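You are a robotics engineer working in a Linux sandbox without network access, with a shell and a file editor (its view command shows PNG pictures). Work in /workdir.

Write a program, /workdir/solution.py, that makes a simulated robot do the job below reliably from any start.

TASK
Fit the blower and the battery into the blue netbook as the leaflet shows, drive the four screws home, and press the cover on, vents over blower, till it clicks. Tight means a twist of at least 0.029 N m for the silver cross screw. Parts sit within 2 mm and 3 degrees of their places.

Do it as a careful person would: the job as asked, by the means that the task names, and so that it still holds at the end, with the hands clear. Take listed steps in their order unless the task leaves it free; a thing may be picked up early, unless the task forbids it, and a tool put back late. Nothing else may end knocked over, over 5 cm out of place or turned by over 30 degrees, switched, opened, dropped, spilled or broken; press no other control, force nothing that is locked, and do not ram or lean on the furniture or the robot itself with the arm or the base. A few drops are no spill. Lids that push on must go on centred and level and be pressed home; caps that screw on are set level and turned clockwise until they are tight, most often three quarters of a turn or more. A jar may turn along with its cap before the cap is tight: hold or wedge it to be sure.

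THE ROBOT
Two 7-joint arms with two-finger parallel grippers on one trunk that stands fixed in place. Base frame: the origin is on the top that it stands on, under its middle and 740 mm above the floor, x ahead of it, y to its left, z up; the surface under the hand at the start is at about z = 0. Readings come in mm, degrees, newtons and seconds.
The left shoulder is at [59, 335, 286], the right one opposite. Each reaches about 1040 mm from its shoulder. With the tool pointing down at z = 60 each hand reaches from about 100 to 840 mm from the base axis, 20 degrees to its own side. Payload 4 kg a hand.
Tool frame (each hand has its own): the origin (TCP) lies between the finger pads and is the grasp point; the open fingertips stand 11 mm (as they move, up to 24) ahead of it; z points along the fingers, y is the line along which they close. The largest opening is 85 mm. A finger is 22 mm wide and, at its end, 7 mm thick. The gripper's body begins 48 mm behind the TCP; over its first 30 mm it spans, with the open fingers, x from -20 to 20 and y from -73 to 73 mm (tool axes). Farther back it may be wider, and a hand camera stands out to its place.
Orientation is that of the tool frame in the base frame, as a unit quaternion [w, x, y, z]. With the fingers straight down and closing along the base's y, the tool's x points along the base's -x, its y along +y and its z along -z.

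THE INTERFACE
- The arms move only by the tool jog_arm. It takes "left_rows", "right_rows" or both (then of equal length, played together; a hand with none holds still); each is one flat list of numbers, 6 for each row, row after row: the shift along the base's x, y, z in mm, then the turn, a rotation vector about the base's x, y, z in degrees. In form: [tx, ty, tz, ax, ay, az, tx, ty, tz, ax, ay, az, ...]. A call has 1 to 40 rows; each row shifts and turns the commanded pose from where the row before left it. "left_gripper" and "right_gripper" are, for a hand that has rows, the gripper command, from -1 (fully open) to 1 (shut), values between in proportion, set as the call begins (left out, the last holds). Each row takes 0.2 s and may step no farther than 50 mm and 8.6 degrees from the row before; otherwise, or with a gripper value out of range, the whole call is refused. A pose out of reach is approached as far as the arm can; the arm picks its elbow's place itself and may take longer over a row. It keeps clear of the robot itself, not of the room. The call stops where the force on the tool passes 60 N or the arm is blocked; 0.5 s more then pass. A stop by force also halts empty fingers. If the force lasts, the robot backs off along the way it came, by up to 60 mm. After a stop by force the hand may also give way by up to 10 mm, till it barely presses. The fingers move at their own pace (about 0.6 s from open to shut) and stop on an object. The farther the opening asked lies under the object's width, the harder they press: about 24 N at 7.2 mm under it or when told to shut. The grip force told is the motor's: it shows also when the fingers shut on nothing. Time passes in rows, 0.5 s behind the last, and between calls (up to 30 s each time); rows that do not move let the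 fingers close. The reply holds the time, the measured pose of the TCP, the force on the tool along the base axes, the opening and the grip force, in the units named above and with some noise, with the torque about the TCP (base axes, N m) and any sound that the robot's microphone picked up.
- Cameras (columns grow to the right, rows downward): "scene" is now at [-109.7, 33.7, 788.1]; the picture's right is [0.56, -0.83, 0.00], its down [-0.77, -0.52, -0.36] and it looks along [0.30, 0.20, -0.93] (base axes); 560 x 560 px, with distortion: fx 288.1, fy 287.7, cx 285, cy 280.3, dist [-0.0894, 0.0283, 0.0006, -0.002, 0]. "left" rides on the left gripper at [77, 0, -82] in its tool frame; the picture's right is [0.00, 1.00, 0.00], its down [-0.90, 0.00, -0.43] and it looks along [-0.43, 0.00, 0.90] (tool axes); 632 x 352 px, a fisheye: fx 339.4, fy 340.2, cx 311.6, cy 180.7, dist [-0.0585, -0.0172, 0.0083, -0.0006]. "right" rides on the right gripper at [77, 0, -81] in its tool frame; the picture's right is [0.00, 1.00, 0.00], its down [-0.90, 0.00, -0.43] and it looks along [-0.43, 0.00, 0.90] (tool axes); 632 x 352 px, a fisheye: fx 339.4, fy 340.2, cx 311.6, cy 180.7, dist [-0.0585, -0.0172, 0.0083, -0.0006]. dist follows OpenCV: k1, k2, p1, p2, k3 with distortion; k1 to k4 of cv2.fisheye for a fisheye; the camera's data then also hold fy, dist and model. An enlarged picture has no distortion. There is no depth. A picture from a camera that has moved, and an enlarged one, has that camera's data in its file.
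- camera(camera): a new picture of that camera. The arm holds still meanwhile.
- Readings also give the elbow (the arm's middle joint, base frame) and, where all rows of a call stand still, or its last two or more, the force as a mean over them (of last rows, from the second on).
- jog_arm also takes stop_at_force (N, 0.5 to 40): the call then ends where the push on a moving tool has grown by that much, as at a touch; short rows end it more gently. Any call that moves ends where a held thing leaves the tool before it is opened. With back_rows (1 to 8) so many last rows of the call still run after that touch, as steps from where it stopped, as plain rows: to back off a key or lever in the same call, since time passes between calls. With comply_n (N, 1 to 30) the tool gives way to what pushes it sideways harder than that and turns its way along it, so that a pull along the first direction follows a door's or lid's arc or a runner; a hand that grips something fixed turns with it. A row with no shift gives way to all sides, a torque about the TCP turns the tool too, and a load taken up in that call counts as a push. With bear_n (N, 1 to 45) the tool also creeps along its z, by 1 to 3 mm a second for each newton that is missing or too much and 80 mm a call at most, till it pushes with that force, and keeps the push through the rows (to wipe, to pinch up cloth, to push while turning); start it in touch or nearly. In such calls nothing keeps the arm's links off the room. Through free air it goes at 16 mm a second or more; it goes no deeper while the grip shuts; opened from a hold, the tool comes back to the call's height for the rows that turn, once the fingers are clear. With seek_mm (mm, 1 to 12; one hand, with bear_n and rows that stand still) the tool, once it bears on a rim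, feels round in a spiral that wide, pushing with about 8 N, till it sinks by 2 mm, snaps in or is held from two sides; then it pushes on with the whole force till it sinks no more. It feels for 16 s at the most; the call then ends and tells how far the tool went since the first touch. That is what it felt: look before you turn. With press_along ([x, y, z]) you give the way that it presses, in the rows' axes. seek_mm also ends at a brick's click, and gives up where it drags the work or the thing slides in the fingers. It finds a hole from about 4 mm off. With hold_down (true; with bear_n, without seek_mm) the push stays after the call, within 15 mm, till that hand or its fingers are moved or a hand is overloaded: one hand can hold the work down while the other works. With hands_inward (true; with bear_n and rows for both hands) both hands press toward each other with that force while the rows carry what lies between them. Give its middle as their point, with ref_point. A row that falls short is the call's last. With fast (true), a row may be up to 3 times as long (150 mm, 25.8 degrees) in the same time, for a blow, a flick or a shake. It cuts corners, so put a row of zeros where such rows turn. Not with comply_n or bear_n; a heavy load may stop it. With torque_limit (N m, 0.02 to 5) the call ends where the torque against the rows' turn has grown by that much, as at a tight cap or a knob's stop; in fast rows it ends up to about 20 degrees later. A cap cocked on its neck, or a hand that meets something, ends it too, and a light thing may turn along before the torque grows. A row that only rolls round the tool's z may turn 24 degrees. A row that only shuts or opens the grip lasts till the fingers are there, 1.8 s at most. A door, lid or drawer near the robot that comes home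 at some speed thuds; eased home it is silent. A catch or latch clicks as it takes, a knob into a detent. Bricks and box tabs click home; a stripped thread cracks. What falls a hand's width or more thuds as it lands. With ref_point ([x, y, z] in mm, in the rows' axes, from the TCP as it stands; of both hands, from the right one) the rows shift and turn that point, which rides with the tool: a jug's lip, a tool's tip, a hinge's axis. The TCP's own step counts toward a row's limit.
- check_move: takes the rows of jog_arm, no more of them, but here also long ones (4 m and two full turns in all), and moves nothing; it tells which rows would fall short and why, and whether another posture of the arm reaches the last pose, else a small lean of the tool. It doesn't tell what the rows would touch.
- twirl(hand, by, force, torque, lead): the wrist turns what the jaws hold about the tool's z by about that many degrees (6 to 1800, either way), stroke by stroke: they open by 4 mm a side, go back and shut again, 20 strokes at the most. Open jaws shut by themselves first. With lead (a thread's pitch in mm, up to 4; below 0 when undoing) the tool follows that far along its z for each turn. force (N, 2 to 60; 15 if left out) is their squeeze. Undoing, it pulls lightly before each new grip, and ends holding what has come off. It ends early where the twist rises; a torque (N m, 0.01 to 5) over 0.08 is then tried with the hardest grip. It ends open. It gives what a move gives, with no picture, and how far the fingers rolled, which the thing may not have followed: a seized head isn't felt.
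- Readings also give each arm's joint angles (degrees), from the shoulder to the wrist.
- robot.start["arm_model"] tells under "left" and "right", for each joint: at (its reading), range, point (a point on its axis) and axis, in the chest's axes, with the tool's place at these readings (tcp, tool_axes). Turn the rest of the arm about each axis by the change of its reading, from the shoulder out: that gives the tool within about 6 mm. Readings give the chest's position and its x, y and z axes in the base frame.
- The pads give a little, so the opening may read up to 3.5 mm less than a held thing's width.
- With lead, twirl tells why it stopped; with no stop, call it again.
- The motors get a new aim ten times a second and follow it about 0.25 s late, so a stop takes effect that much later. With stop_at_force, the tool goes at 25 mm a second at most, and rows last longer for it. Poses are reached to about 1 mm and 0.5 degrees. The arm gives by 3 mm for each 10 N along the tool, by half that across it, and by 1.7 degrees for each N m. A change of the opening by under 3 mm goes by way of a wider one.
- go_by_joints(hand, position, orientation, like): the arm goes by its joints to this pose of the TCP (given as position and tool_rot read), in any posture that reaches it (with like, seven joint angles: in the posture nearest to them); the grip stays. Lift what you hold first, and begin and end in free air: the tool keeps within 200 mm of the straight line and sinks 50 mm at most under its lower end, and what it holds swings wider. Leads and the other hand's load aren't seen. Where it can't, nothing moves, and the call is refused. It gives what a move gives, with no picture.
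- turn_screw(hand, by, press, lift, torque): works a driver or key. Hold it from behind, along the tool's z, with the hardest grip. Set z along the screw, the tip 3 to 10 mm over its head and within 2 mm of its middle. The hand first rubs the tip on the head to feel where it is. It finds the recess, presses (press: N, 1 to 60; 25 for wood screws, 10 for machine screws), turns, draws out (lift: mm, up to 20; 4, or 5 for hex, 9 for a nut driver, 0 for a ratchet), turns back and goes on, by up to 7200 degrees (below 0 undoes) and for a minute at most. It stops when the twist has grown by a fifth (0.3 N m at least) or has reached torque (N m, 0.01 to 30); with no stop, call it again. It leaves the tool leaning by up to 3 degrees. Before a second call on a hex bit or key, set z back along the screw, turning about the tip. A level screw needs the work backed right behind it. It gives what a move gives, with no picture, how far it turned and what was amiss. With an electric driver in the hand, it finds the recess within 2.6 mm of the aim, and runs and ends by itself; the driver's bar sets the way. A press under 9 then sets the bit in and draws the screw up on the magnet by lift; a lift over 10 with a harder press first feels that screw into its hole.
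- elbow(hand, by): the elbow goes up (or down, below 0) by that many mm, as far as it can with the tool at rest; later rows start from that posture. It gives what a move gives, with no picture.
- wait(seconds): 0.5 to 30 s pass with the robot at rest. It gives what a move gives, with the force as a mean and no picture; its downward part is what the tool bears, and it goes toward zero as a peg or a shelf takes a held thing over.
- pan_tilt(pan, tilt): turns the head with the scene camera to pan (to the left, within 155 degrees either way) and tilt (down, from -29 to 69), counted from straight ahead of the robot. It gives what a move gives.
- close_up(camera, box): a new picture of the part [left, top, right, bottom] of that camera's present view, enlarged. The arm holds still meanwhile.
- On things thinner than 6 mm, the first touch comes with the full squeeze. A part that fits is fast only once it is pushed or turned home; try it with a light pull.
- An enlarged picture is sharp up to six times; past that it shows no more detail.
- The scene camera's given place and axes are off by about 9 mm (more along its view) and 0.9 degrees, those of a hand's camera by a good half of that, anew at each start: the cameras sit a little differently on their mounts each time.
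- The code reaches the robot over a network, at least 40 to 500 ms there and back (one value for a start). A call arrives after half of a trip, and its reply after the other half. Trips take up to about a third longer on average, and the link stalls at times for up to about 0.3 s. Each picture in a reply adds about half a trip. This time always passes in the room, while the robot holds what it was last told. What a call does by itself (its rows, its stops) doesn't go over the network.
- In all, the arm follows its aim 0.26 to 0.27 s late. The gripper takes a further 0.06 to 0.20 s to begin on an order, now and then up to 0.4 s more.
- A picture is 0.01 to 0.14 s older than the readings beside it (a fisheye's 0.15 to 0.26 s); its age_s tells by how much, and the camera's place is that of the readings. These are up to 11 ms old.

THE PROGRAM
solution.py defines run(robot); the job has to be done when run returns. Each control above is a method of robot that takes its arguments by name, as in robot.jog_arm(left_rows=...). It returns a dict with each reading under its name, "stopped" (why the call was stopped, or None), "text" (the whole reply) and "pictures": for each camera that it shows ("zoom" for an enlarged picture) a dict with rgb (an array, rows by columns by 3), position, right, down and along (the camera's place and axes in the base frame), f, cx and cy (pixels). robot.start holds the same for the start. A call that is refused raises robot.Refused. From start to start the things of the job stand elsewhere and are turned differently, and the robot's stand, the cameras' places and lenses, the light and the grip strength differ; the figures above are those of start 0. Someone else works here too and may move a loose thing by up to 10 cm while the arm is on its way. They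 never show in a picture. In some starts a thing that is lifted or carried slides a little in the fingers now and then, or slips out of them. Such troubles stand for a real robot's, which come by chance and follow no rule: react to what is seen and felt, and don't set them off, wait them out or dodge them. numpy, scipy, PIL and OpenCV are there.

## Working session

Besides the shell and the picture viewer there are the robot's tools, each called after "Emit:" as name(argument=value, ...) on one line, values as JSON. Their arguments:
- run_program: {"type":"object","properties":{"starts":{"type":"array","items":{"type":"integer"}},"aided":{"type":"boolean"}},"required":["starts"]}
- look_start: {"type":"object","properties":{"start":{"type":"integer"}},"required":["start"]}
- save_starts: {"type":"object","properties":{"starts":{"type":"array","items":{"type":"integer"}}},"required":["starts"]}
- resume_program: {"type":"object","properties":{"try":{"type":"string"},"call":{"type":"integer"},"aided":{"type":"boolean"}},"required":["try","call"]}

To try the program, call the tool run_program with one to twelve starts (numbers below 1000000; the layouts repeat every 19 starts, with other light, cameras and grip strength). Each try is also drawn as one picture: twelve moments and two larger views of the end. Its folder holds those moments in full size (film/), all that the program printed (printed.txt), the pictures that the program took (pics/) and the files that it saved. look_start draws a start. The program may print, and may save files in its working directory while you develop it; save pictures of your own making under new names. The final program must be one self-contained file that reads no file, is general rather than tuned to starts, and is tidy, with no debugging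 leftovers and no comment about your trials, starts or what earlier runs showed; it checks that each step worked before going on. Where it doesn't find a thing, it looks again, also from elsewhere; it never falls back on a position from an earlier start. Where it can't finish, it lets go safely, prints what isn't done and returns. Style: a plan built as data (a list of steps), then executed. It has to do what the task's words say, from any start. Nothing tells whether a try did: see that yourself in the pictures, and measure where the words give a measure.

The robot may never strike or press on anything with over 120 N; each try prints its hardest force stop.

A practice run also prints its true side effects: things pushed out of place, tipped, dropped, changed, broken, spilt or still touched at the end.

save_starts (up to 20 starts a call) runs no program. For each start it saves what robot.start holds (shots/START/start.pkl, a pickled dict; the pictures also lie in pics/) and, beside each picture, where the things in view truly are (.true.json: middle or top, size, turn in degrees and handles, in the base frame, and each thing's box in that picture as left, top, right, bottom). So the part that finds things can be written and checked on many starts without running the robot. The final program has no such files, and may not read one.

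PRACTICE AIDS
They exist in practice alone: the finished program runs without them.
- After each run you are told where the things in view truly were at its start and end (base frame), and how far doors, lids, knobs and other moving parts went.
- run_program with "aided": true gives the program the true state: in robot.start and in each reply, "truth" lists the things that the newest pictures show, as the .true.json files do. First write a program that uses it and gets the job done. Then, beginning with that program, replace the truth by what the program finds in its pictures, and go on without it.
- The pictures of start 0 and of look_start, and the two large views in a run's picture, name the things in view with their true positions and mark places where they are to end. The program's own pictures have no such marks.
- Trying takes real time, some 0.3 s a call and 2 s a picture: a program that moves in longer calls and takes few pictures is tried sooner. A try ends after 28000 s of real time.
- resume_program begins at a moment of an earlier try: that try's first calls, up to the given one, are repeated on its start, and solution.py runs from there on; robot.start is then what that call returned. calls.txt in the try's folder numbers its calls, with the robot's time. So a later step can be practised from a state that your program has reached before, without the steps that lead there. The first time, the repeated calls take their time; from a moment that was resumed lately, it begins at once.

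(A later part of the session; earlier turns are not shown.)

```bash
cd /workdir; sed -n '360,420p;465,630p' runs/045_start101/trace.txt | cut -c1-230
```

```text
[617 p112 t1275]   screw_heads -> [Head([229.1, 361.0, 13.1] 0.85 0.65)]
[619 p112 t1283]   jog {'bear_n': 6, 'torque_limit': 0.07, 'comply_n': 2} [229.5, 359.0, 21.6, -135.3, 1.6] j3,7 [23.0, -145.0] open 21.6 [0.2, -2.5, 5.2] [-0.21, -0.11, -0.01] 
[623 p113 t1290]   measure DRIVER [p112] -> Fit([229.7, 358.2, 37.6, 44.9, 1.5] 0.89 0.55)
[623 p113 t1290]   hold screwdriver [1.6, 0.0, 106.7, 58.8, 178.7] -> None
[623 p113 t1290]   screw_heads -> [Head([229.0, 361.0, 12.6] 0.85 0.59)]
[625 p113 t1298]   jog {'bear_n': 6, 'torque_limit': 0.07, 'comply_n': 2} [229.4, 359.4, 21.3, -135.1, 1.2] j3,7 [22.0, -146.0] open 21.6 [-0.6, -1.4, 5.0] [-0.14, 0.02, -0.01] 
[629 p114 t1306]   measure DRIVER [p113] -> Fit([229.0, 359.7, 37.6, 44.6, 1.6] 0.89 0.55)
[629 p114 t1306]   hold screwdriver [2.3, 0.1, 106.7, 58.8, 178.4] -> None
[629 p114 t1306]   screw_heads -> [Head([229.0, 360.8, 12.3] 0.84 0.57)]
[630 p114 t1314]    TRUE silver cross screw [229.0, 361.0, 18.0] 66.0 0 
[631 p114 t1314]   jog {'bear_n': 6, 'torque_limit': 0.07, 'comply_n': 2} [229.7, 362.4, 23.9, -135.2, 2.8] j3,7 [22.0, -145.0] open 21.6 [0.7, -0.5, 5.1] [-0.06, 0.0, 0.01] 
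[637 p115 t1324]   measure DRIVER [p114] -> Fit([241.3, 348.0, 43.7, 44.9, 2.0] 0.89 0.55)
[637 p115 t1324]   hold screwdriver [2.3, 0.1, 106.7, 58.8, 178.4] -> None
[643 p115 t1337]   feel [241.1, 347.9, 10.0, 45.0, 2.0] 12.59 -> -0.31
[643 p115 t1337]   hold screwdriver [2.3, 0.1, 106.4, 58.8, 178.4] -> None
[646 p116 t1340]   measure DRIVER [p115] -> Fit([240.7, 348.9, 41.7, 44.8, 2.1] 0.89 0.55)
[646 p116 t1340]   hold screwdriver [2.5, 0.1, 106.4, 58.8, 178.3] -> None
[649 p117 t1343]   measure DRIVER [p116] -> Fit([228.9, 359.9, 37.4, 44.8, 2.1] 0.89 0.55)
[649 p117 t1343]   hold screwdriver [2.3, 0.1, 106.4, 58.8, 178.4] -> None
[649 p117 t1343]   screw_heads -> [Head([229.1, 361.2, 12.3] 0.85 0.54)]
[651 p117 t1350]   jog {'bear_n': 6, 'torque_limit': 0.07, 'comply_n': 2} [229.7, 361.8, 23.8, -134.9, 2.5] j3,7 [19.0, -145.0] open 21.6 [1.1, -2.2, 4.6] [-0.12, 0.01, 0.02] 
[657 p118 t1361]   measure DRIVER [p117] -> Fit([241.8, 344.9, 43.5, 45.0, 0.5] 0.89 0.55)
[657 p118 t1361]   hold screwdriver [-1.1, 0.3, 106.4, 58.8, 179.6] -> None
[661 p118 t1372]   feel [241.1, 347.9, 10.0, 45.0, 2.0] 12.96 -> 0.40
[661 p118 t1372]   hold screwdriver [-1.1, 0.3, 106.8, 58.8, 179.6] -> None
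[664 p119 t1374]   measure DRIVER [p118] -> Fit([241.1, 347.4, 41.3, 45.0, 2.0] 0.87 0.55)
[664 p119 t1374]   hold screwdriver [-1.2, 0.2, 106.8, 58.8, 179.6] -> None
[667 p120 t1378]   measure DRIVER [p119] -> Fit([229.0, 361.1, 39.3, 45.0, 2.0] 0.89 0.55)
[667 p120 t1378]   hold screwdriver [-1.1, 0.1, 106.8, 58.8, 179.6] -> None
[667 p120 t1378]   screw_heads -> [Head([228.7, 362.1, 14.8] 0.88 0.54)]
[669 p120 t1385]   jog {'bear_n': 6, 'torque_limit': 0.07, 'comply_n': 2} [227.8, 364.0, 18.2, -135.3, 2.4] j3,7 [20.0, -147.0] open 21.6 [-1.6, -0.9, 5.9] [0.0, 0.15, 0.01] 
[677 p121 t1398]   measure DRIVER [p120] -> Fit([241.0, 347.6, 43.6, 44.8, 2.2] 0.87 0.55)
[677 p121 t1398]   hold screwdriver [-1.1, -0.2, 106.8, 58.8, 179.7] -> None
[683 p121 t1412]   feel [241.1, 347.9, 10.0, 45.0, 2.0] 12.01 -> -0.19
[683 p121 t1412]   hold screwdriver [-1.0, -0.2, 106.7, 58.8, 179.7] -> None
[686 p122 t1414]   measure DRIVER [p121] -> Fit([240.2, 348.0, 41.7, 44.8, 2.2] 0.89 0.55)
[686 p122 t1414]   hold screwdriver [-1.0, 0.0, 106.7, 58.8, 179.7] -> None
[689 p123 t1417]   measure DRIVER [p122] -> Fit([228.7, 361.8, 34.6, 44.8, 2.2] 0.89 0.55)
[689 p123 t1417]   hold screwdriver [-1.0, -0.0, 106.7, 58.8, 179.7] -> None
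[689 p123 t1417]   screw_heads -> [Head([229.1, 360.8, 10.0] 0.84 0.51)]
[691 p123 t1425]   jog {'bear_n': 6, 'torque_limit': 0.07, 'comply_n': 2} [229.1, 363.8, 18.2, -135.2, 2.9] j3,7 [20.0, -147.0] open 21.6 [-0.7, -0.7, 5.6] [-0.01, 0.15, 0.02] 
[697 p124 t1436]   measure DRIVER [p123] -> Fit([229.2, 360.8, 34.3, 45.2, 2.7] 0.89 0.55)
[697 p124 t1436]   hold screwdriver [-1.3, -0.3, 106.6, 58.8, 179.5] -> None
[697 p124 t1436]   screw_heads -> [Head([228.8, 360.7, 10.0] 0.87 0.48)]
[699 p124 t1443]   jog {'bear_n': 6, 'torque_limit': 0.07, 'comply_n': 2} [227.9, 364.0, 18.2, -135.0, 3.4] j3,7 [18.0, -147.0] open 21.6 [-0.5, -0.8, 6.4] [-0.01, 0.08, -0.01] 
[705 p125 t1454]   measure DRIVER [p124] -> Fit([229.8, 357.4, 34.9, 44.8, 1.5] 0.86 0.54)
[705 p125 t1454]   hold screwdriver [-4.4, 0.2, 106.6, 58.8, 177.7] -> None
[710 p126 t1459]   measure DRIVER [p125] -> Fit([241.3, 347.9, 43.8, 45.2, 1.9] 0.86 0.54)
[710 p126 t1459]   hold screwdriver [-4.4, 0.4, 106.6, 58.8, 177.7] -> None
[713 p126 t1469]   feel [241.1, 347.9, 10.0, 45.0, 2.0] 11.71 -> -0.19
[713 p126 t1469]   hold screwdriver [-4.4, 0.4, 106.4, 58.8, 177.7] -> None
[716 p127 t1472]   measure DRIVER [p126] -> Fit([241.8, 347.7, 41.8, 45.2, 1.9] 0.84 0.55)
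[716 p127 t1472]   hold screwdriver [-4.3, 0.4, 106.4, 58.8, 177.8] -> None
[719 p128 t1476]   measure DRIVER [p127] -> Fit([228.5, 360.8, 35.0, 44.8, 2.0] 0.84 0.55)
[719 p128 t1476]   hold screwdriver [-4.2, 0.4, 106.4, 58.8, 177.8] -> None
[719 p128 t1476]   screw_heads -> [Head([229.2, 361.0, 10.0] 0.86 0.52)]
[721 p128 t1484]   jog {'bear_n': 6, 'torque_limit': 0.07, 'comply_n': 2} [229.7, 360.6, 22.1, -135.0, 1.9] j3,7 [17.0, -149.0] open 21.6 [0.2, -2.1, 4.1] [-0.13, 0.01, 0.02] 
[727 p129 t1495]   measure DRIVER [p128] -> Fit([240.5, 347.8, 43.4, 45.1, 2.0] 0.84 0.55)
[727 p129 t1495]   hold screwdriver [-4.1, 0.3, 106.4, 58.8, 177.9] -> None
[733 p129 t1510]   feel [241.1, 347.9, 10.0, 45.0, 2.0] 12.11 -> -0.09
[733 p129 t1510]   hold screwdriver [-4.1, 0.3, 106.3, 58.8, 177.9] -> None
[826 p142 t1732]   measure DRIVER [p141] -> Fit([227.1, 357.7, 34.6, 45.1, 1.4] 0.84 0.55)
[826 p142 t1732]   hold screwdriver [-4.2, 0.3, 106.0, 58.8, 177.8] -> None
[826 p142 t1732]   screw_heads -> [Head([229.3, 361.6, 10.0] 0.87 0.66)]
[828 p142 t1741]   jog {'bear_n': 6, 'torque_limit': 0.07, 'comply_n': 2} [225.8, 353.0, 18.1, -134.8, 2.2] j3,7 [20.0, -149.0] open 21.6 [-0.7, -1.8, 5.2] [-0.23, 0.09, 0.02] 
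[835 p143 t1754]   measure DRIVER [p142] -> Fit([229.4, 360.8, 34.6, 44.9, 1.7] 0.87 0.55)
[835 p143 t1754]   hold screwdriver [-4.4, 0.2, 106.0, 58.8, 177.7] -> None
[835 p143 t1754]   screw_heads -> [Head([229.0, 361.7, 10.0] 0.87 0.47)]
[837 p143 t1763]   jog {'bear_n': 6, 'torque_limit': 0.07, 'comply_n': 2} [225.9, 353.2, 18.2, -134.8, 1.7] j3,7 [21.0, -150.0] open 21.6 [-1.9, -2.0, 4.7] [-0.22, 0.14, 0.02] 
[841 p143 t1773] TROUBLE Trouble("the screw doesn't get tight") at drive_screw
[841 p143 t1773] STEP 12 raise the hand clear and empty it | screws [] {0: 22.2, 1: 22.0, 2: 27.0, 3: 27.0}
[846 p144 t1783]   search FOOT [p143] -> Fit([330.2, -52.5, 0.0, 1.1, 0.0] 0.92 1.00)
[849 p145 t1787]   measure DRIVER [p144] -> Fit([329.6, -52.8, 64.2, 0.0, 0.4] 0.86 0.54)
[849 p145 t1787]   hold screwdriver [-4.8, 0.3, 106.0, 58.8, 177.5] -> None
[851 p145 t1792]   feel [330.2, -52.5, 6.0, 0.0, 0.0] 42 -> 32.82
[852 p145 t1799]   jog {'bear_n': 5, 'seek_mm': 4, 'press_along': [0, 0, -1]} [331.3, -50.4, 18.0, -0.2, 0.5] j3,7 [-3.0, 14.0] open 21.6 [0.5, -0.2, 0.6] [0.01, 0.02, 0.02] stopped in row 5 (right hand): it sank and bears again, 
[852 p145 t1799]   hold screwdriver [-7.1, 0.5, 105.9, 58.8, 177.5] -> None
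[854 p145 t1804]   feel [330.2, -52.5, 6.0, 0.0, 0.0] 15.43 -> 9.73
[854 p145 t1805]    TRUE green cross screwdriver [337.0, -45.0, 79.0] -73.0 12 
[855 p145 t1805]   jog {'right_gripper': 0.2816901408450704} [332.5, -50.2, 121.7, 58.7, 177.6] j3,7 [-3.0, 14.0] open 30.8 [0.6, -0.3, 1.0] [0.0, -0.04, 0.0] 
[859 p146 t1810]   search FOOT [p145] -> Fit([330.1, -52.6, 0.0, -1.0, 0.0] 0.77 1.00)
[859 p146 t1810] STEP 13 drive the screw in hole 2 home | screws [] {0: 22.2, 1: 22.0, 2: 27.0, 3: 27.0}
[862 p147 t1815]   screw_heads -> [Head([229.6, 361.8, 10.0] 0.90 0.91)]
[862 p147 t1815]   best_grasp screwdriver -> Grasp(right [0.0, 0.0, 106.0, -90.0, 0.0] [46.0, 26.0, 0.0, 114.0, -0.0, 40.0, 44.0] 5)
[862 p147 t1815]   driving right [229.1, 361.2, 22.0, 0.0, 0.0] -> Driving(Stance([229.1, 357.5, 128.0, -75.0, 2.0] [76.0, 66.0, 0.0, 28.0, -0.0, 84.0, 29.0] 28) 180)
[862 p147 t1815]   best_grasp screwdriver -> Grasp(left [0.0, 0.0, 106.0, 0.0, 0.0] [55.0, 34.0, 0.0, 98.0, -0.0, 48.0, 125.0] -1)
[862 p147 t1815]   driving left [229.1, 361.2, 22.0, 0.0, 0.0] -> Driving(Stance([240.2, 361.2, 127.4, -149.9, 6.0] [-8.0, 7.0, 0.0, 142.0, 1.0, 37.0, -23.0] 8) 180)
[862 p147 t1815]   best_grasp screwdriver -> Grasp(right [-0.0, 0.0, 106.0, -90.0, 0.0] [46.0, 26.0, 0.0, 114.0, -0.0, 40.0, 44.0] 5)
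[865 p148 t1820]   search FOOT [p147] -> Fit([330.1, -52.4, 0.0, 2.5, 0.0] 0.70 1.00)
[865 p148 t1820]   best_grasp screwdriver -> Grasp(right [0.0, 0.0, 106.0, -90.0, 0.0] [46.0, 26.0, 0.0, 114.0, -0.0, 40.0, 44.0] 5)
[866 p148 t1823]   jog {'right_gripper': 0.17370892018779338} [331.0, -53.3, 182.3, 90.1, 170.1] j3,7 [-1.0, 35.0] open 34.8 [-0.3, 0.1, -0.3] [-0.03, 0.02, 0.0] 
[869 p149 t1826]   fit_lying FOOT [p147 p148] -> Fit([330.2, -52.4, 0.0, 2.4, 0.0] 0.72 1.00)
[869 p149 t1826]   measure FOOT [p148] -> Fit([330.2, -52.4, 0.0, 2.4, 0.0] 0.68 1.00)
[870 p149 t1828]   jog {'stop_at_force': 4} [330.8, -52.2, 164.7, 89.7, 179.8] j3,7 [0.0, 44.0] open 35.4 [0.6, 0.5, 1.5] [-0.01, -0.06, -0.02] stopped in row 4 (right hand): the force on the tool changed
[870 p149 t1828]   lower_fingers DRIVER_STANDS [330.2, -52.4, 112.0, 90.0, 180.0] -> False
[871 p149 t1830]   take screwdriver -> False
[871 p149 t1830]   best_grasp screwdriver -> Grasp(right [0.0, 0.0, 106.0, 0.0, 0.0] [46.0, 26.0, 0.0, 114.0, 0.0, 40.0, 134.0] 4)
[874 p150 t1833]   search FOOT [p149] -> Fit([330.1, -52.5, 0.0, 1.5, 0.0] 0.67 1.00)
[874 p150 t1833]   best_grasp screwdriver -> Grasp(right [0.0, 0.0, 106.0, 180.0, 0.0] [46.0, 26.0, 0.0, 114.0, -0.0, 40.0, -46.0] 5)
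[875 p150 t1835]   jog {'right_gripper': 0.17370892018779338} [331.3, -53.9, 181.7, 90.1, 170.2] j3,7 [-1.0, 35.0] open 34.9 [0.8, -0.6, -0.4] [0.03, -0.01, 0.01] 
[878 p151 t1842]   fit_lying FOOT [p149 p150] -> Fit([330.1, -52.5, 0.0, -1.3, 0.0] 0.76 1.00)
[878 p151 t1842]   measure FOOT [p150] -> Fit([330.1, -52.5, 0.0, -1.3, 0.0] 0.76 1.00)
[879 p151 t1845]   jog {'stop_at_force': 4} [330.3, -51.7, 165.2, 0.0, 179.8] j3,7 [-0.0, -46.0] open 34.9 [-0.3, -0.5, 1.4] [0.05, 0.0, 0.0] stopped in row 4 (right hand): the force on the tool changed
[879 p151 t1845]   lower_fingers DRIVER_STANDS [330.1, -52.5, 112.0, -0.0, 180.0] -> False
[880 p151 t1846]   take screwdriver -> False
[880 p151 t1846]   best_grasp screwdriver -> Grasp(right [0.0, 0.0, 106.0, 90.0, 0.0] [46.0, 26.0, 0.0, 114.0, 0.0, 40.0, -136.0] 5)
[883 p152 t1850]   search FOOT [p151] -> Fit([330.0, -52.4, 0.0, 1.0, 0.0] 0.80 1.00)
[883 p152 t1850]   best_grasp screwdriver -> Grasp(right [0.0, 0.0, 106.0, 90.0, 0.0] [46.0, 26.0, 0.0, 114.0, 0.0, 40.0, -136.0] 4)
[884 p152 t1852]   jog {'right_gripper': 0.17370892018779338} [328.7, -53.7, 181.7, 0.1, 170.1] j3,7 [-2.0, -37.0] open 34.9 [0.3, 0.5, -0.3] [-0.02, 0.02, 0.02] 
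[887 p153 t1859]   fit_lying FOOT [p151 p152] -> Fit([329.9, -52.4, 0.0, 3.1, 0.0] 0.84 1.00)
[887 p153 t1859]   measure FOOT [p152] -> Fit([329.9, -52.4, 0.0, 3.1, 0.0] 0.82 1.00)
[888 p153 t1862]   jog {'stop_at_force': 4} [330.5, -52.0, 164.7, -89.8, 179.6] j3,7 [3.0, -135.0] open 34.9 [0.0, -0.6, 0.6] [0.06, 0.0, -0.01] stopped in row 5 (right hand): the force on the tool changed
[888 p153 t1862]   lower_fingers DRIVER_STANDS [329.9, -52.4, 112.0, -90.0, 180.0] -> False
[889 p153 t1864]   take screwdriver -> False
[889 p153 t1864]   best_grasp screwdriver -> Grasp(right [0.0, 0.0, 106.0, 75.0, 0.0] [46.0, 26.0, 0.0, 114.0, 0.0, 40.0, -151.0] 3)
[892 p154 t1867]   search FOOT [p153] -> Fit([329.8, -52.6, 0.0, 2.0, 0.0] 0.83 1.00)
[892 p154 t1867]   best_grasp screwdriver -> Grasp(right [0.0, 0.0, 106.0, 105.0, 0.0] [46.0, 26.0, 0.0, 114.0, 0.0, 40.0, -121.0] 3)
[893 p154 t1869]   jog {'right_gripper': 0.17370892018779338} [328.4, -51.8, 182.0, -90.1, 170.2] j3,7 [1.0, -122.0] open 34.9 [-0.3, 0.4, -0.5] [0.05, 0.01, -0.03] 
[896 p155 t1873]   fit_lying FOOT [p153 p154] -> Fit([329.8, -52.6, 0.0, 4.6, 0.0] 0.86 1.00)
[896 p155 t1873]   measure FOOT [p154] -> Fit([329.8, -52.6, 0.0, 4.6, 0.0] 0.83 1.00)
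[897 p155 t1875]   jog {'stop_at_force': 4} [330.2, -52.7, 165.3, -75.0, 179.7] j3,7 [1.0, -120.0] open 34.9 [-0.7, 0.0, 0.5] [-0.01, -0.04, 0.02] stopped in row 4 (right hand): the force on the tool changed
[897 p155 t1875]   lower_fingers DRIVER_STANDS [329.8, -52.6, 112.0, -75.0, 180.0] -> False
[898 p155 t1877]   take screwdriver -> False
[898 p155 t1877]   best_grasp screwdriver -> Grasp(right [0.0, 0.0, 106.0, 75.0, 0.0] [46.0, 26.0, 0.0, 114.0, 0.0, 40.0, -151.0] 3)
[901 p156 t1881]   search FOOT [p155] -> Fit([330.0, -52.4, 0.0, 3.9, 0.0] 0.83 1.00)
[901 p156 t1881]   best_grasp screwdriver -> Grasp(right [-0.0, 0.0, 106.0, 75.0, 0.0] [46.0, 26.0, 0.0, 114.0, 0.0, 40.0, -151.0] 4)
[902 p156 t1883]   jog {'right_gripper': 0.17370892018779338} [328.4, -51.7, 181.5, -90.3, 169.9] j3,7 [2.0, -121.0] open 34.9 [0.0, 0.6, -0.2] [-0.02, 0.0, 0.02] 
[905 p157 t1887]   fit_lying FOOT [p155 p156] -> Fit([330.0, -52.5, 0.0, 4.7, 0.0] 0.86 1.00)
[905 p157 t1887]   measure FOOT [p156] -> Fit([330.0, -52.5, 0.0, 4.7, 0.0] 0.83 1.00)
[907 p157 t1894]   lower_fingers DRIVER_STANDS [330.0, -52.5, 112.0, -105.0, 180.0] -> True
[907 p157 t1895]    TRUE green cross screwdriver [336.0, -36.0, 80.0] -70.0 16 
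[907 p157 t1895]    TRUE screwdriver foot [332.0, -48.0, 21.0] -94.0 3 
[908 p157 t1895]    !! jog_arm stopped in row 1 (right hand): the held thing left the tool; the commanded pose is now the measured one
[908 p157 t1895]   jog {'right_gripper': 1.0} [329.8, -53.2, 111.7, -105.2, 179.8] j3,7 [1.0, -150.0] open 0.0 [-0.1, -0.4, -0.3] [-0.05, -0.01, 0.02] stopped in row 1 (right hand): the held thing left the tool;
[908 p157 t1897]    TRUE green cross screwdriver [331.0, -40.0, 79.0] -49.0 11 
[909 p157 t1897]   jog {'right_gripper': 0.17370892018779338} [329.9, -53.1, 111.8, -105.2, 179.8] j3,7 [1.0, -150.0] open 34.8 [0.7, 0.2, -0.6] [-0.02, -0.01, -0.01] 
[910 p157 t1899]   take screwdriver -> False
[910 p157 t1899] TROUBLE Trouble('the screwdriver could not be gripped') at pick < take_driver < drive_screw
[910 p157 t1899] STEP 14 raise the hand clear and empty it | screws [] {0: 22.2, 1: 22.0, 2: 27.0, 3: 27.0}
[910 p157 t1899] STEP 15 drive the screw in hole 2 home | screws [] {0: 22.2, 1: 22.0, 2: 27.0, 3: 27.0}
[915 p158 t1913]   screw_heads -> [Head([229.2, 361.8, 10.0] 0.91 0.95)]
[915 p158 t1913]   best_grasp screwdriver -> Grasp(right [0.0, 0.0, 106.0, 0.0, 0.0] [46.0, 26.0, 0.0, 114.0, 0.0, 40.0, 134.0] 5)
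[915 p158 t1913]   driving right [229.1, 361.2, 22.0, 0.0, 0.0] -> Driving(Stance([229.1, 357.5, 128.0, -75.0, 2.0] [76.0, 66.0, 0.0, 28.0, -0.0, 84.0, 29.0] 28) 180)
[915 p158 t1913]   best_grasp screwdriver -> Grasp(left [0.0, 0.0, 106.0, 0.0, 0.0] [55.0, 34.0, 0.0, 98.0, -0.0, 48.0, 125.0] -1)
[915 p158 t1913]   driving left [229.1, 361.2, 22.0, 0.0, 0.0] -> Driving(Stance([240.2, 361.2, 127.4, -149.9, 6.0] [-8.0, 7.0, 0.0, 142.0, 1.0, 37.0, -23.0] 8) 180)
[915 p158 t1913]   best_grasp screwdriver -> Grasp(right [0.0, 0.0, 106.0, 0.0, 0.0] [46.0, 26.0, 0.0, 114.0, 0.0, 40.0, 134.0] 5)
[919 p159 t1921]   search FOOT [p158] -> Fit([332.7, -48.3, 0.0, 1.7, 0.0] 0.83 1.00)
[919 p159 t1921]   best_grasp screwdriver -> Grasp(right [-0.0, -0.0, 106.0, 180.0, 0.0] [46.0, 27.0, 0.0, 113.0, -0.0, 40.0, -46.0] -8)
[920 p159 t1923]   jog {'right_gripper': 0.17370892018779338} [328.4, -53.8, 181.7, -0.1, 170.1] j3,7 [1.0, -36.0] open 34.8 [0.1, -0.3, -0.3] [0.01, -0.02, 0.02] 
[923 p160 t1927]   fit_lying FOOT [p158 p159] -> Fit([332.7, -48.4, 0.0, 4.2, 0.0] 0.84 1.00)
[923 p160 t1927]   measure FOOT [p159] -> Fit([332.7, -48.4, 0.0, 4.2, 0.0] 0.79 1.00)
[924 p160 t1929]   jog {'stop_at_force': 4} [332.7, -48.0, 165.3, -0.2, 179.8] j3,7 [0.0, -46.0] open 34.8 [-0.4, -1.0, 1.6] [0.04, 0.01, 0.01] stopped in row 4 (right hand): the force on the tool changed
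[924 p160 t1929]   lower_fingers DRIVER_STANDS [332.7, -48.4, 112.0, -0.0, 180.0] -> False
[925 p160 t1931]   take screwdriver -> False
[925 p160 t1931]   best_grasp screwdriver -> Grasp(right [-0.0, 0.0, 106.0, 90.0, 0.0] [46.0, 27.0, 0.0, 113.0, 0.0, 40.0, -136.0] -3)
[928 p161 t1934]   search FOOT [p160] -> Fit([332.6, -48.6, 0.0, -1.1, 0.0] 0.85 1.00)
[928 p161 t1934]   best_grasp screwdriver -> Grasp(right [0.0, 0.0, 106.0, -90.0, 0.0] [46.0, 27.0, 0.0, 113.0, -0.0, 40.0, 44.0] -3)
[929 p161 t1936]   jog {'right_gripper': 0.17370892018779338} [331.7, -49.3, 182.0, -0.2, 170.0] j3,7 [-1.0, -37.0] open 34.8 [0.0, 0.1, -0.2] [0.0, -0.02, 0.0] 
[932 p162 t1943]   fit_lying FOOT [p160 p161] -> Fit([332.6, -48.7, 0.0, -0.5, 0.0] 0.80 1.00)
[932 p162 t1943]   measure FOOT [p161] -> Fit([332.6, -48.7, 0.0, -0.5, 0.0] 0.71 1.00)
[934 p162 t1950]   lower_fingers DRIVER_STANDS [332.6, -48.7, 112.0, 90.0, 180.0] -> True
[935 p162 t1952]   jog {'right_gripper': 1.0} [332.5, -49.1, 112.5, 89.8, 179.7] j3,7 [-1.0, 44.0] open 21.2 [0.0, 0.3, 0.0] [-0.01, -0.01, 0.02] 
[935 p162 t1952]   hold screwdriver [0.3, 0.0, 106.5, 89.9, 179.7] -> None
[936 p162 t1953]   take screwdriver -> True
[936 p162 t1953]   driving right [229.1, 361.2, 22.0, 0.0, 0.0] -> Driving(Stance([229.7, 357.2, 128.4, -75.1, 2.0] [76.0, 66.0, 0.0, 28.0, -1.0, 84.0, 29.0] 27) 180)
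[940 p163 t1961]   measure NETBOOK [p162] -> Fit([246.1, 301.8, 0.0, -89.7, 0.0] 0.97 0.41)
[944 p164 t1966]   measure DRIVER [p163] -> Fit([241.5, 349.8, 44.3, 14.9, 2.8] 0.78 0.55)
[944 p164 t1966]   hold screwdriver [1.4, 0.7, 106.5, 89.9, 179.2] -> None
[949 p164 t1982]   feel [240.9, 348.6, 10.0, 15.0, 2.0] 14.04 -> -7.63
[949 p164 t1982]   hold screwdriver [1.6, 0.8, 98.9, 89.9, 179.2] -> None
[952 p165 t1986]   measure DRIVER [p164] -> Fit([238.9, 354.2, 42.6, 14.9, 5.3] 0.82 0.55)
[952 p165 t1986]   hold screwdriver [7.2, 0.5, 98.6, 89.9, 175.9] -> None
[955 p166 t1990]   measure DRIVER [p165] -> Fit([228.9, 361.0, 35.1, 14.8, 2.0] 0.84 0.55)
[955 p166 t1990]   hold screwdriver [7.3, 0.9, 98.6, 89.9, 175.8] -> None
[955 p166 t1990]   screw_heads -> [Head([229.3, 362.0, 10.0] 0.85 0.39)]
[957 p166 t2002]   jog {'bear_n': 6, 'torque_limit': 0.07, 'comply_n': 2} [228.4, 345.7, 6.9, -165.5, 3.5] j3,7 [13.0, -145.0] open 21.0 [-0.9, -1.6, 5.1] [-0.18, 0.07, 0.02] 
[957 p166 t2003]    TRUE flat netbook battery [203.0, 303.0, 15.0] -90.0 0 
[965 p167 t2020]   measure DRIVER [p166] -> Fit([242.3, 348.0, 43.8, -67.2, 2.0] 0.82 0.55)
[965 p167 t2020]   hold screwdriver [8.0, 2.3, 98.5, 89.9, 175.2] -> None
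[969 p167 t2033]   feel [240.9, 348.6, 10.0, 15.0, 2.0] 12.90 -> -2.51
[969 p167 t2033]   hold screwdriver [7.9, 2.2, 96.0, 89.9, 175.2] -> None
[972 p168 t2036]   measure DRIVER [p167] -> Fit([242.8, 349.6, 42.1, -67.1, 3.1] 0.87 0.55)
[972 p168 t2036]   hold screwdriver [10.7, 1.8, 95.7, 90.0, 173.5] -> None
[972 p168 t2036] TROUBLE Trouble('the screwdriver has slid in the fingers') at drive_screw
[972 p168 t2036] STEP 16 raise the hand clear and empty it | screws [] {0: 22.2, 1: 22.0, 2: 27.0, 3: 27.0}
[977 p169 t2046]   search FOOT [p168] -> Fit([332.8, -48.3, 0.0, 0.8, 0.0] 0.92 1.00)
[980 p170 t2051]   measure DRIVER [p169] -> Fit([332.9, -48.3, 64.1, -0.2, 0.3] 0.87 0.55)
[980 p170 t2051]   hold screwdriver [11.1, 1.7, 95.7, 90.0, 173.2] -> None
[983 p170 t2058]   feel [332.8, -48.3, 6.0, 0.0, 0.0] 42 -> 32.49
[984 p170 t2061]   jog {'bear_n': 5, 'seek_mm': 4, 'press_along': [0, 0, -1]} [333.3, -46.6, 32.4, -0.2, 0.5] j3,7 [-2.0, 36.0] open 20.9 [-0.4, 0.9, 0.8] [-0.02, 0.03, -0.01] stopped in row 5 (right hand): it sank and bears again
[984 p170 t2061]   hold screwdriver [9.3, 1.2, 95.9, 90.0, 173.2] -> None
[987 p170 t2066]   feel [332.8, -48.3, 6.0, 0.0, 0.0] 29.69 -> 26.47
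[990 p170 t2070]   feel [334.0, -48.3, 6.0, 0.0, 0.0] 28.47 -> 26.67
[993 p170 t2074]   feel [333.4, -47.3, 6.0, 0.0, 0.0] 28.67 -> 26.48
[996 p170 t2079]   feel [332.2, -47.3, 6.0, 0.0, 0.0] 28.48 -> 26.27
[999 p170 t2087]   feel [331.6, -48.3, 6.0, 0.0, 0.0] 28.27 -> 14.27
[1001 p170 t2090]   feel [332.2, -49.4, 6.0, 0.0, 0.0] 16.27 -> 13.97
[1006 p170 t2098]   feel [333.4, -49.4, 6.0, 0.0, 0.0] 15.97 -> 13.87
[1009 p170 t2103]   feel [335.2, -48.3, 6.0, 0.0, 0.0] 15.87 -> 13.77
[1012 p170 t2108]   feel [334.7, -46.9, 6.0, 0.0, 0.0] 15.77 -> 13.87
[1015 p170 t2112]   feel [333.5, -46.1, 6.0, 0.0, 0.0] 15.87 -> 13.78
[1018 p170 t2117]   feel [332.0, -46.1, 6.0, 0.0, 0.0] 15.78 -> 13.77
[1021 p170 t2122]   feel [330.8, -46.9, 6.0, 0.0, 0.0] 15.77 -> 13.77
[1024 p170 t2131]   feel [330.4, -48.3, 6.0, 0.0, 0.0] 15.77 -> 1.47
[1024 p170 t2132]    TRUE green cross screwdriver [358.0, -12.0, 38.0] 154.0 112 
[1025 p170 t2132]   jog {'right_gripper': 0.2981220657276996} [330.5, -46.4, 103.7, 89.7, 173.2] j3,7 [-3.0, 35.0] open 29.5 [0.6, 1.4, 0.3] [0.0, 0.0, 0.0] 
[1025 p170 t2134]    TRUE green cross screwdriver [356.0, -10.0, 36.0] 159.0 113 
[1029 p171 t2137]   search FOOT [p170] -> None
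[1032 p172 t2140]   search FOOT [p171] -> None
[1067 p193 t2190]   search NETBOOK [p172 p173 p174 p175 p176 p177] -> Fit([246.5, 301.3, 0.0, -89.8, 0.0] 0.89 0.88)
[1067 p193 t2190]   search COVER [p172 p173 p174 p175 p176 p177] -> None
[1067 p193 t2190]   search FOOT [p172 p173 p174 p175 p176 p177] -> Fit([336.2, -38.7, 0.0, -4.1, 0.0] 0.95 0.94)
[1067 p193 t2190]   specks -> []
[1067 p193 t2190]   specks -> []
[1067 p193 t2190]   specks -> []
[1071 p194 t2218]   search FOOT [p193] -> None
[1074 p195 t2222]   search FOOT [p194] -> None
[1111 p214 t2285]   search NETBOOK [p195 p196 p197 p198 p199 p200] -> Fit([246.1, 303.3, 0.0, -89.8, 0.0] 0.91 0.91)
[1111 p214 t2285]   search COVER [p195 p196 p197 p198 p199 p200] -> Fit([105.5, 658.5, 15.6, 14.5, 9.1] 0.99 0.80)
[1111 p214 t2285]   search FOOT [p195 p196 p197 p198 p199 p200] -> Fit([335.7, -37.0, 0.0, 0.8, 0.0] 0.92 0.94)
[1111 p214 t2285]   specks -> []
[1111 p214 t2285]   specks -> []
[1111 p214 t2285]   specks -> [[137.5, -320.5]]
[1115 p215 t2303]   search FOOT [p214] -> Fit([335.8, -38.1, 0.0, -1.3, 0.0] 0.83 1.00)
[1115 p215 t2303] TROUBLE Trouble('the screwdriver is not in its foot') at check_foot < stow_driver < put_away < recover
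[1115 p215 t2303] STEP 17 raise the hand clear and empty it | screws [('ST', 137.5, -320.5, 0.0)] {0: 22.2, 1: 22.0, 2: 27.0, 3: 27.0}
[1115 p215 t2303] STEP 18 pick up the fallen screwdriver | screws [('ST', 137.5, -320.5, 0.0)] {0: 22.2, 1: 22.0, 2: 27.0, 3: 27.0}
```

```bash
cd /workdir; sed -n '302,362p' runs/045_start101/trace.txt | cut -c1-200; cat dev/pv.py dev/strokes.py
```

```text
[526 p98 t1080] STEP 11 drive the screw in hole 2 home | screws [] {0: 22.2, 1: 27.0, 2: 27.0, 3: 27.0}
[526 p98 t1080]   best_grasp screwdriver -> Grasp(right [0.0, 0.0, 106.0, -150.0, 0.0] [46.0, 26.0, 0.0, 114.0, -0.0, 40.0, -16.0] 30)
[526 p98 t1080]   driving right [229.0, 360.8, 22.0, 0.0, 0.0] -> Driving(Stance([229.0, 357.1, 128.0, -75.0, 2.0] [76.0, 66.0, 0.0, 28.0, -0.0, 84.0, 29.0] 27) 180)
[526 p98 t1080]   best_grasp screwdriver -> Grasp(left [0.0, 0.0, 106.0, 90.0, 0.0] [55.0, 34.0, 0.0, 98.0, 0.0, 48.0, 35.0] 35)
[526 p98 t1080]   driving left [229.0, 360.8, 22.0, 0.0, 0.0] -> Driving(Stance([240.1, 360.8, 127.4, -119.9, 6.0] [-8.0, 7.0, 0.0, 142.0, 1.0, 37.0, -53.0] 10) 180)
[531 p99 t1090]   search FOOT [p98] -> Fit([329.8, -54.5, 0.0, -2.3, 0.0] 0.91 1.00)
[534 p100 t1102]   measure DRIVER [p99] -> Fit([329.9, -54.6, 64.1, 0.0, 0.1] 0.91 0.58)
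[534 p100 t1102]   hold screwdriver [-3.3, 0.3, 106.4, -166.6, 178.1] -> None
[536 p100 t1111]   feel [329.8, -54.5, 6.0, 0.0, 0.0] 42 -> 12.78
[537 p100 t1117]   jog {'bear_n': 5, 'seek_mm': 4, 'press_along': [0, 0, -1]} [331.6, -51.9, 5.6, 0.0, 0.3] j3,7 [-4.0, 112.0] open 21.2 [-0.2, 0.1, -0.3] [-0.01, -0.01, -0.03] stopped in row 5 (left 
[537 p100 t1117]   hold screwdriver [-1.0, -1.9, 106.5, -166.6, 178.1] -> None
[542 p100 t1124]   feel [329.8, -54.5, 6.0, 0.0, 0.0] 2.88 -> -0.23
[543 p100 t1125]   jog {'left_gripper': 0.29107981220657286} [332.0, -52.1, 112.2, -166.6, 177.9] j3,7 [-11.0, 108.0] open 30.1 [-0.7, -0.4, 0.6] [0.0, 0.03, 0.02] 
[547 p101 t1129]   search FOOT [p100] -> Fit([330.0, -51.8, 0.0, 3.2, 0.0] 0.85 1.00)
[547 p101 t1129]   best_grasp screwdriver -> Grasp(right [0.0, 0.0, 106.0, -90.0, 0.0] [46.0, 26.0, 0.0, 114.0, -0.0, 40.0, 44.0] -3)
[553 p102 t1141]   search FOOT [p101] -> Fit([330.4, -52.3, 0.0, 1.9, 0.0] 0.71 1.00)
[553 p102 t1141]   best_grasp screwdriver -> Grasp(right [-0.0, 0.0, 106.0, -90.0, 0.0] [46.0, 26.0, 0.0, 114.0, -0.0, 40.0, 44.0] 1)
[554 p102 t1143]   jog {'right_gripper': 0.17370892018779338} [331.5, -53.2, 181.5, 89.9, 170.0] j3,7 [-1.0, 35.0] open 35.0 [0.1, -0.4, 0.0] [-0.02, 0.0, -0.04] 
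[557 p103 t1146]   fit_lying FOOT [p101 p102] -> Fit([330.4, -52.3, 0.0, 3.0, 0.0] 0.75 1.00)
[557 p103 t1146]   measure FOOT [p102] -> Fit([330.4, -52.3, 0.0, 3.0, 0.0] 0.74 1.00)
[559 p103 t1152]   lower_fingers DRIVER_STANDS [330.4, -52.3, 112.0, 90.0, 180.0] -> True
[560 p103 t1154]   jog {'right_gripper': 1.0} [330.6, -52.1, 112.2, 90.1, 180.0] j3,7 [-0.0, 44.0] open 22.5 [0.3, -0.4, 0.8] [0.05, 0.0, 0.03] 
[561 p103 t1155]   jog {'right_gripper': 0.17370892018779338} [330.6, -52.1, 112.1, 90.1, 180.0] j3,7 [-0.0, 44.0] open 35.2 [0.2, 0.1, 0.2] [-0.02, 0.0, 0.01] 
[563 p103 t1158]   jog {'right_gripper': 1.0} [330.7, -52.1, 112.2, 77.7, 180.0] j3,7 [-0.0, 32.0] open 22.8 [-0.1, 0.1, -0.6] [-0.02, 0.03, 0.02] 
[564 p103 t1159]   jog {'right_gripper': 0.17370892018779338} [330.8, -52.0, 112.5, 77.7, 179.8] j3,7 [-0.0, 32.0] open 35.2 [0.2, -0.2, 0.0] [-0.01, -0.01, 0.01] 
[566 p103 t1162]   jog {'right_gripper': 1.0} [331.0, -52.1, 112.8, 58.8, 179.9] j3,7 [-1.0, 13.0] open 21.6 [0.5, 0.7, 0.1] [0.0, 0.01, -0.01] 
[566 p103 t1162]   hold screwdriver [-0.6, -0.0, 106.8, 58.8, 179.9] -> None
[567 p103 t1164]   take screwdriver -> True
[567 p103 t1164]   driving right [229.0, 360.8, 22.0, 0.0, 0.0] -> Driving(Stance([229.1, 357.6, 128.8, -76.2, 2.0] [76.0, 66.0, 0.0, 28.0, -1.0, 84.0, 28.0] 27) 180)
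[571 p104 t1171]   measure NETBOOK [p103] -> Fit([246.3, 301.2, 0.0, -89.7, 0.0] 0.97 0.41)
[575 p105 t1175]   measure DRIVER [p104] -> Fit([240.9, 350.1, 44.3, 45.0, 3.1] 0.89 0.55)
[575 p105 t1175]   hold screwdriver [1.7, -0.1, 106.8, 58.8, 178.7] -> None
[581 p105 t1189]   feel [241.1, 347.9, 10.0, 45.0, 2.0] 12.53 -> -0.05
[581 p105 t1189]   hold screwdriver [1.7, -0.1, 106.7, 58.8, 178.7] -> None
[584 p106 t1192]   measure DRIVER [p105] -> Fit([242.3, 347.4, 42.0, 44.9, 1.9] 0.89 0.55)
[584 p106 t1192]   hold screwdriver [1.4, 0.5, 106.7, 58.8, 178.9] -> None
[587 p107 t1195]   measure DRIVER [p106] -> Fit([228.4, 360.6, 40.6, 44.8, 2.0] 0.89 0.55)
[587 p107 t1195]   hold screwdriver [1.4, 0.2, 106.7, 58.8, 178.9] -> None
[587 p107 t1195]   screw_heads -> [Head([229.2, 361.2, 15.0] 0.84 0.37)]
[589 p107 t1203]   jog {'bear_n': 6, 'torque_limit': 0.07, 'comply_n': 2} [229.3, 358.9, 23.3, -135.1, 1.0] j3,7 [19.0, -147.0] open 21.6 [2.1, -1.9, 4.5] [-0.08, -0.08, -0.01] 
[593 p108 t1212]   measure DRIVER [p107] -> Fit([228.4, 358.8, 41.1, 44.9, 1.1] 0.89 0.55)
[593 p108 t1212]   hold screwdriver [1.8, 0.5, 106.7, 58.8, 178.7] -> None
[593 p108 t1212]   screw_heads -> [Head([229.4, 361.2, 14.3] 0.83 0.68)]
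[595 p108 t1219]   jog {'bear_n': 6, 'torque_limit': 0.07, 'comply_n': 2} [229.2, 358.7, 22.9, -135.1, 1.0] j3,7 [21.0, -146.0] open 21.6 [-0.4, -1.8, 4.7] [-0.11, -0.02, 0.03] 
[599 p109 t1227]   measure DRIVER [p108] -> Fit([229.0, 358.0, 40.4, 44.9, 0.9] 0.89 0.55)
[599 p109 t1227]   hold screwdriver [1.6, 0.2, 106.7, 58.8, 178.7] -> None
[599 p109 t1227]   screw_heads -> [Head([229.1, 360.8, 13.9] 0.84 0.54)]
[601 p109 t1236]   jog {'bear_n': 6, 'torque_limit': 0.07, 'comply_n': 2} [229.5, 358.7, 22.4, -135.0, 1.2] j3,7 [23.0, -146.0] open 21.6 [0.7, -1.2, 4.6] [-0.06, 0.0, -0.01] 
[605 p110 t1244]   measure DRIVER [p109] -> Fit([229.7, 358.0, 38.0, 44.5, 1.2] 0.89 0.55)
[605 p110 t1244]   hold screwdriver [1.6, 0.1, 106.7, 58.8, 178.8] -> None
[605 p110 t1244]   screw_heads -> [Head([229.1, 360.9, 13.4] 0.84 0.51)]
[607 p110 t1251]   jog {'bear_n': 6, 'torque_limit': 0.07, 'comply_n': 2} [229.3, 358.7, 22.3, -135.1, 1.0] j3,7 [23.0, -146.0] open 21.6 [-0.4, -1.9, 7.4] [-0.3, -0.02, -0.02] 
[611 p111 t1259]   measure DRIVER [p110] -> Fit([228.9, 358.1, 38.1, 44.7, 1.2] 0.89 0.55)
[611 p111 t1259]   hold screwdriver [1.6, 0.1, 106.7, 58.8, 178.8] -> None
[611 p111 t1259]   screw_heads -> [Head([229.1, 360.7, 13.3] 0.84 0.45)]
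[613 p111 t1267]   jog {'bear_n': 6, 'torque_limit': 0.07, 'comply_n': 2} [229.7, 359.3, 22.1, -135.1, 1.2] j3,7 [24.0, -146.0] open 21.6 [-0.8, -2.0, 6.2] [-0.1, 0.07, 0.03] 
[617 p112 t1275]   measure DRIVER [p111] -> Fit([229.7, 359.1, 38.3, 44.9, 1.7] 0.89 0.55)
[617 p112 t1275]   hold screwdriver [1.9, 0.2, 106.7, 58.8, 178.6] -> None
[617 p112 t1275]   screw_heads -> [Head([229.1, 361.0, 13.1] 0.85 0.65)]
[619 p112 t1283]   jog {'bear_n': 6, 'torque_limit': 0.07, 'comply_n': 2} [229.5, 359.0, 21.6, -135.3, 1.6] j3,7 [23.0, -145.0] open 21.6 [0.2, -2.5, 5.2] [-0.21, -0.11, -0.01] 
[623 p113 t1290]   measure DRIVER [p112] -> Fit([229.7, 358.2, 37.6, 44.9, 1.5] 0.89 0.55)
from v import *
# pv.py run size ncols idx...
V,C=loadlog(sys.argv[1]); size=int(sys.argv[2])
ims=[]
for i in sys.argv[4:]:
    v=V[int(i)]; I=overlay(v,None,None,size,text=f'{i} {v.tag}'); ims.append(I)
sheet(ims,int(sys.argv[3]))
import sys,pickle,numpy as np,re
for run in sys.argv[1:]:
    print(run); line=''
    for l in open(f'/workdir/runs/{run}/trace.txt'):
        if 'STEP' in l and 'drive' in l or 'STEP 11' in l: print(line); line=l.strip()[:24]+' '
        if not line: continue
        m=re.search(r"jog \{.*torque_limit.*\} \[([^\]]*)\].*open \S+ \[([^\]]*)\] \[[^\]]*\] (.*)",l)
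        if m:
            p=eval(m[1]); F=eval(m[2]); line+=f" z{p[2]:.1f}F{np.hypot(F[0],F[1]):.0f}{'T' if 'torque' in m[3] else '!' if m[3].strip() else ''}"
        m=re.search(r"hold screwdriver \[([^\]]*)\]",l)
        if m: p=eval(m[1]); line+=f" ({180-p[4]:.1f})"
        if 'feel' in l: line+=' G'+l.split('->')[1].strip()
        if 'TROUBLE' in l: line+=' '+l.split('TROUBLE')[1][:60].strip()
        if 'STEP 11' in l: break
```

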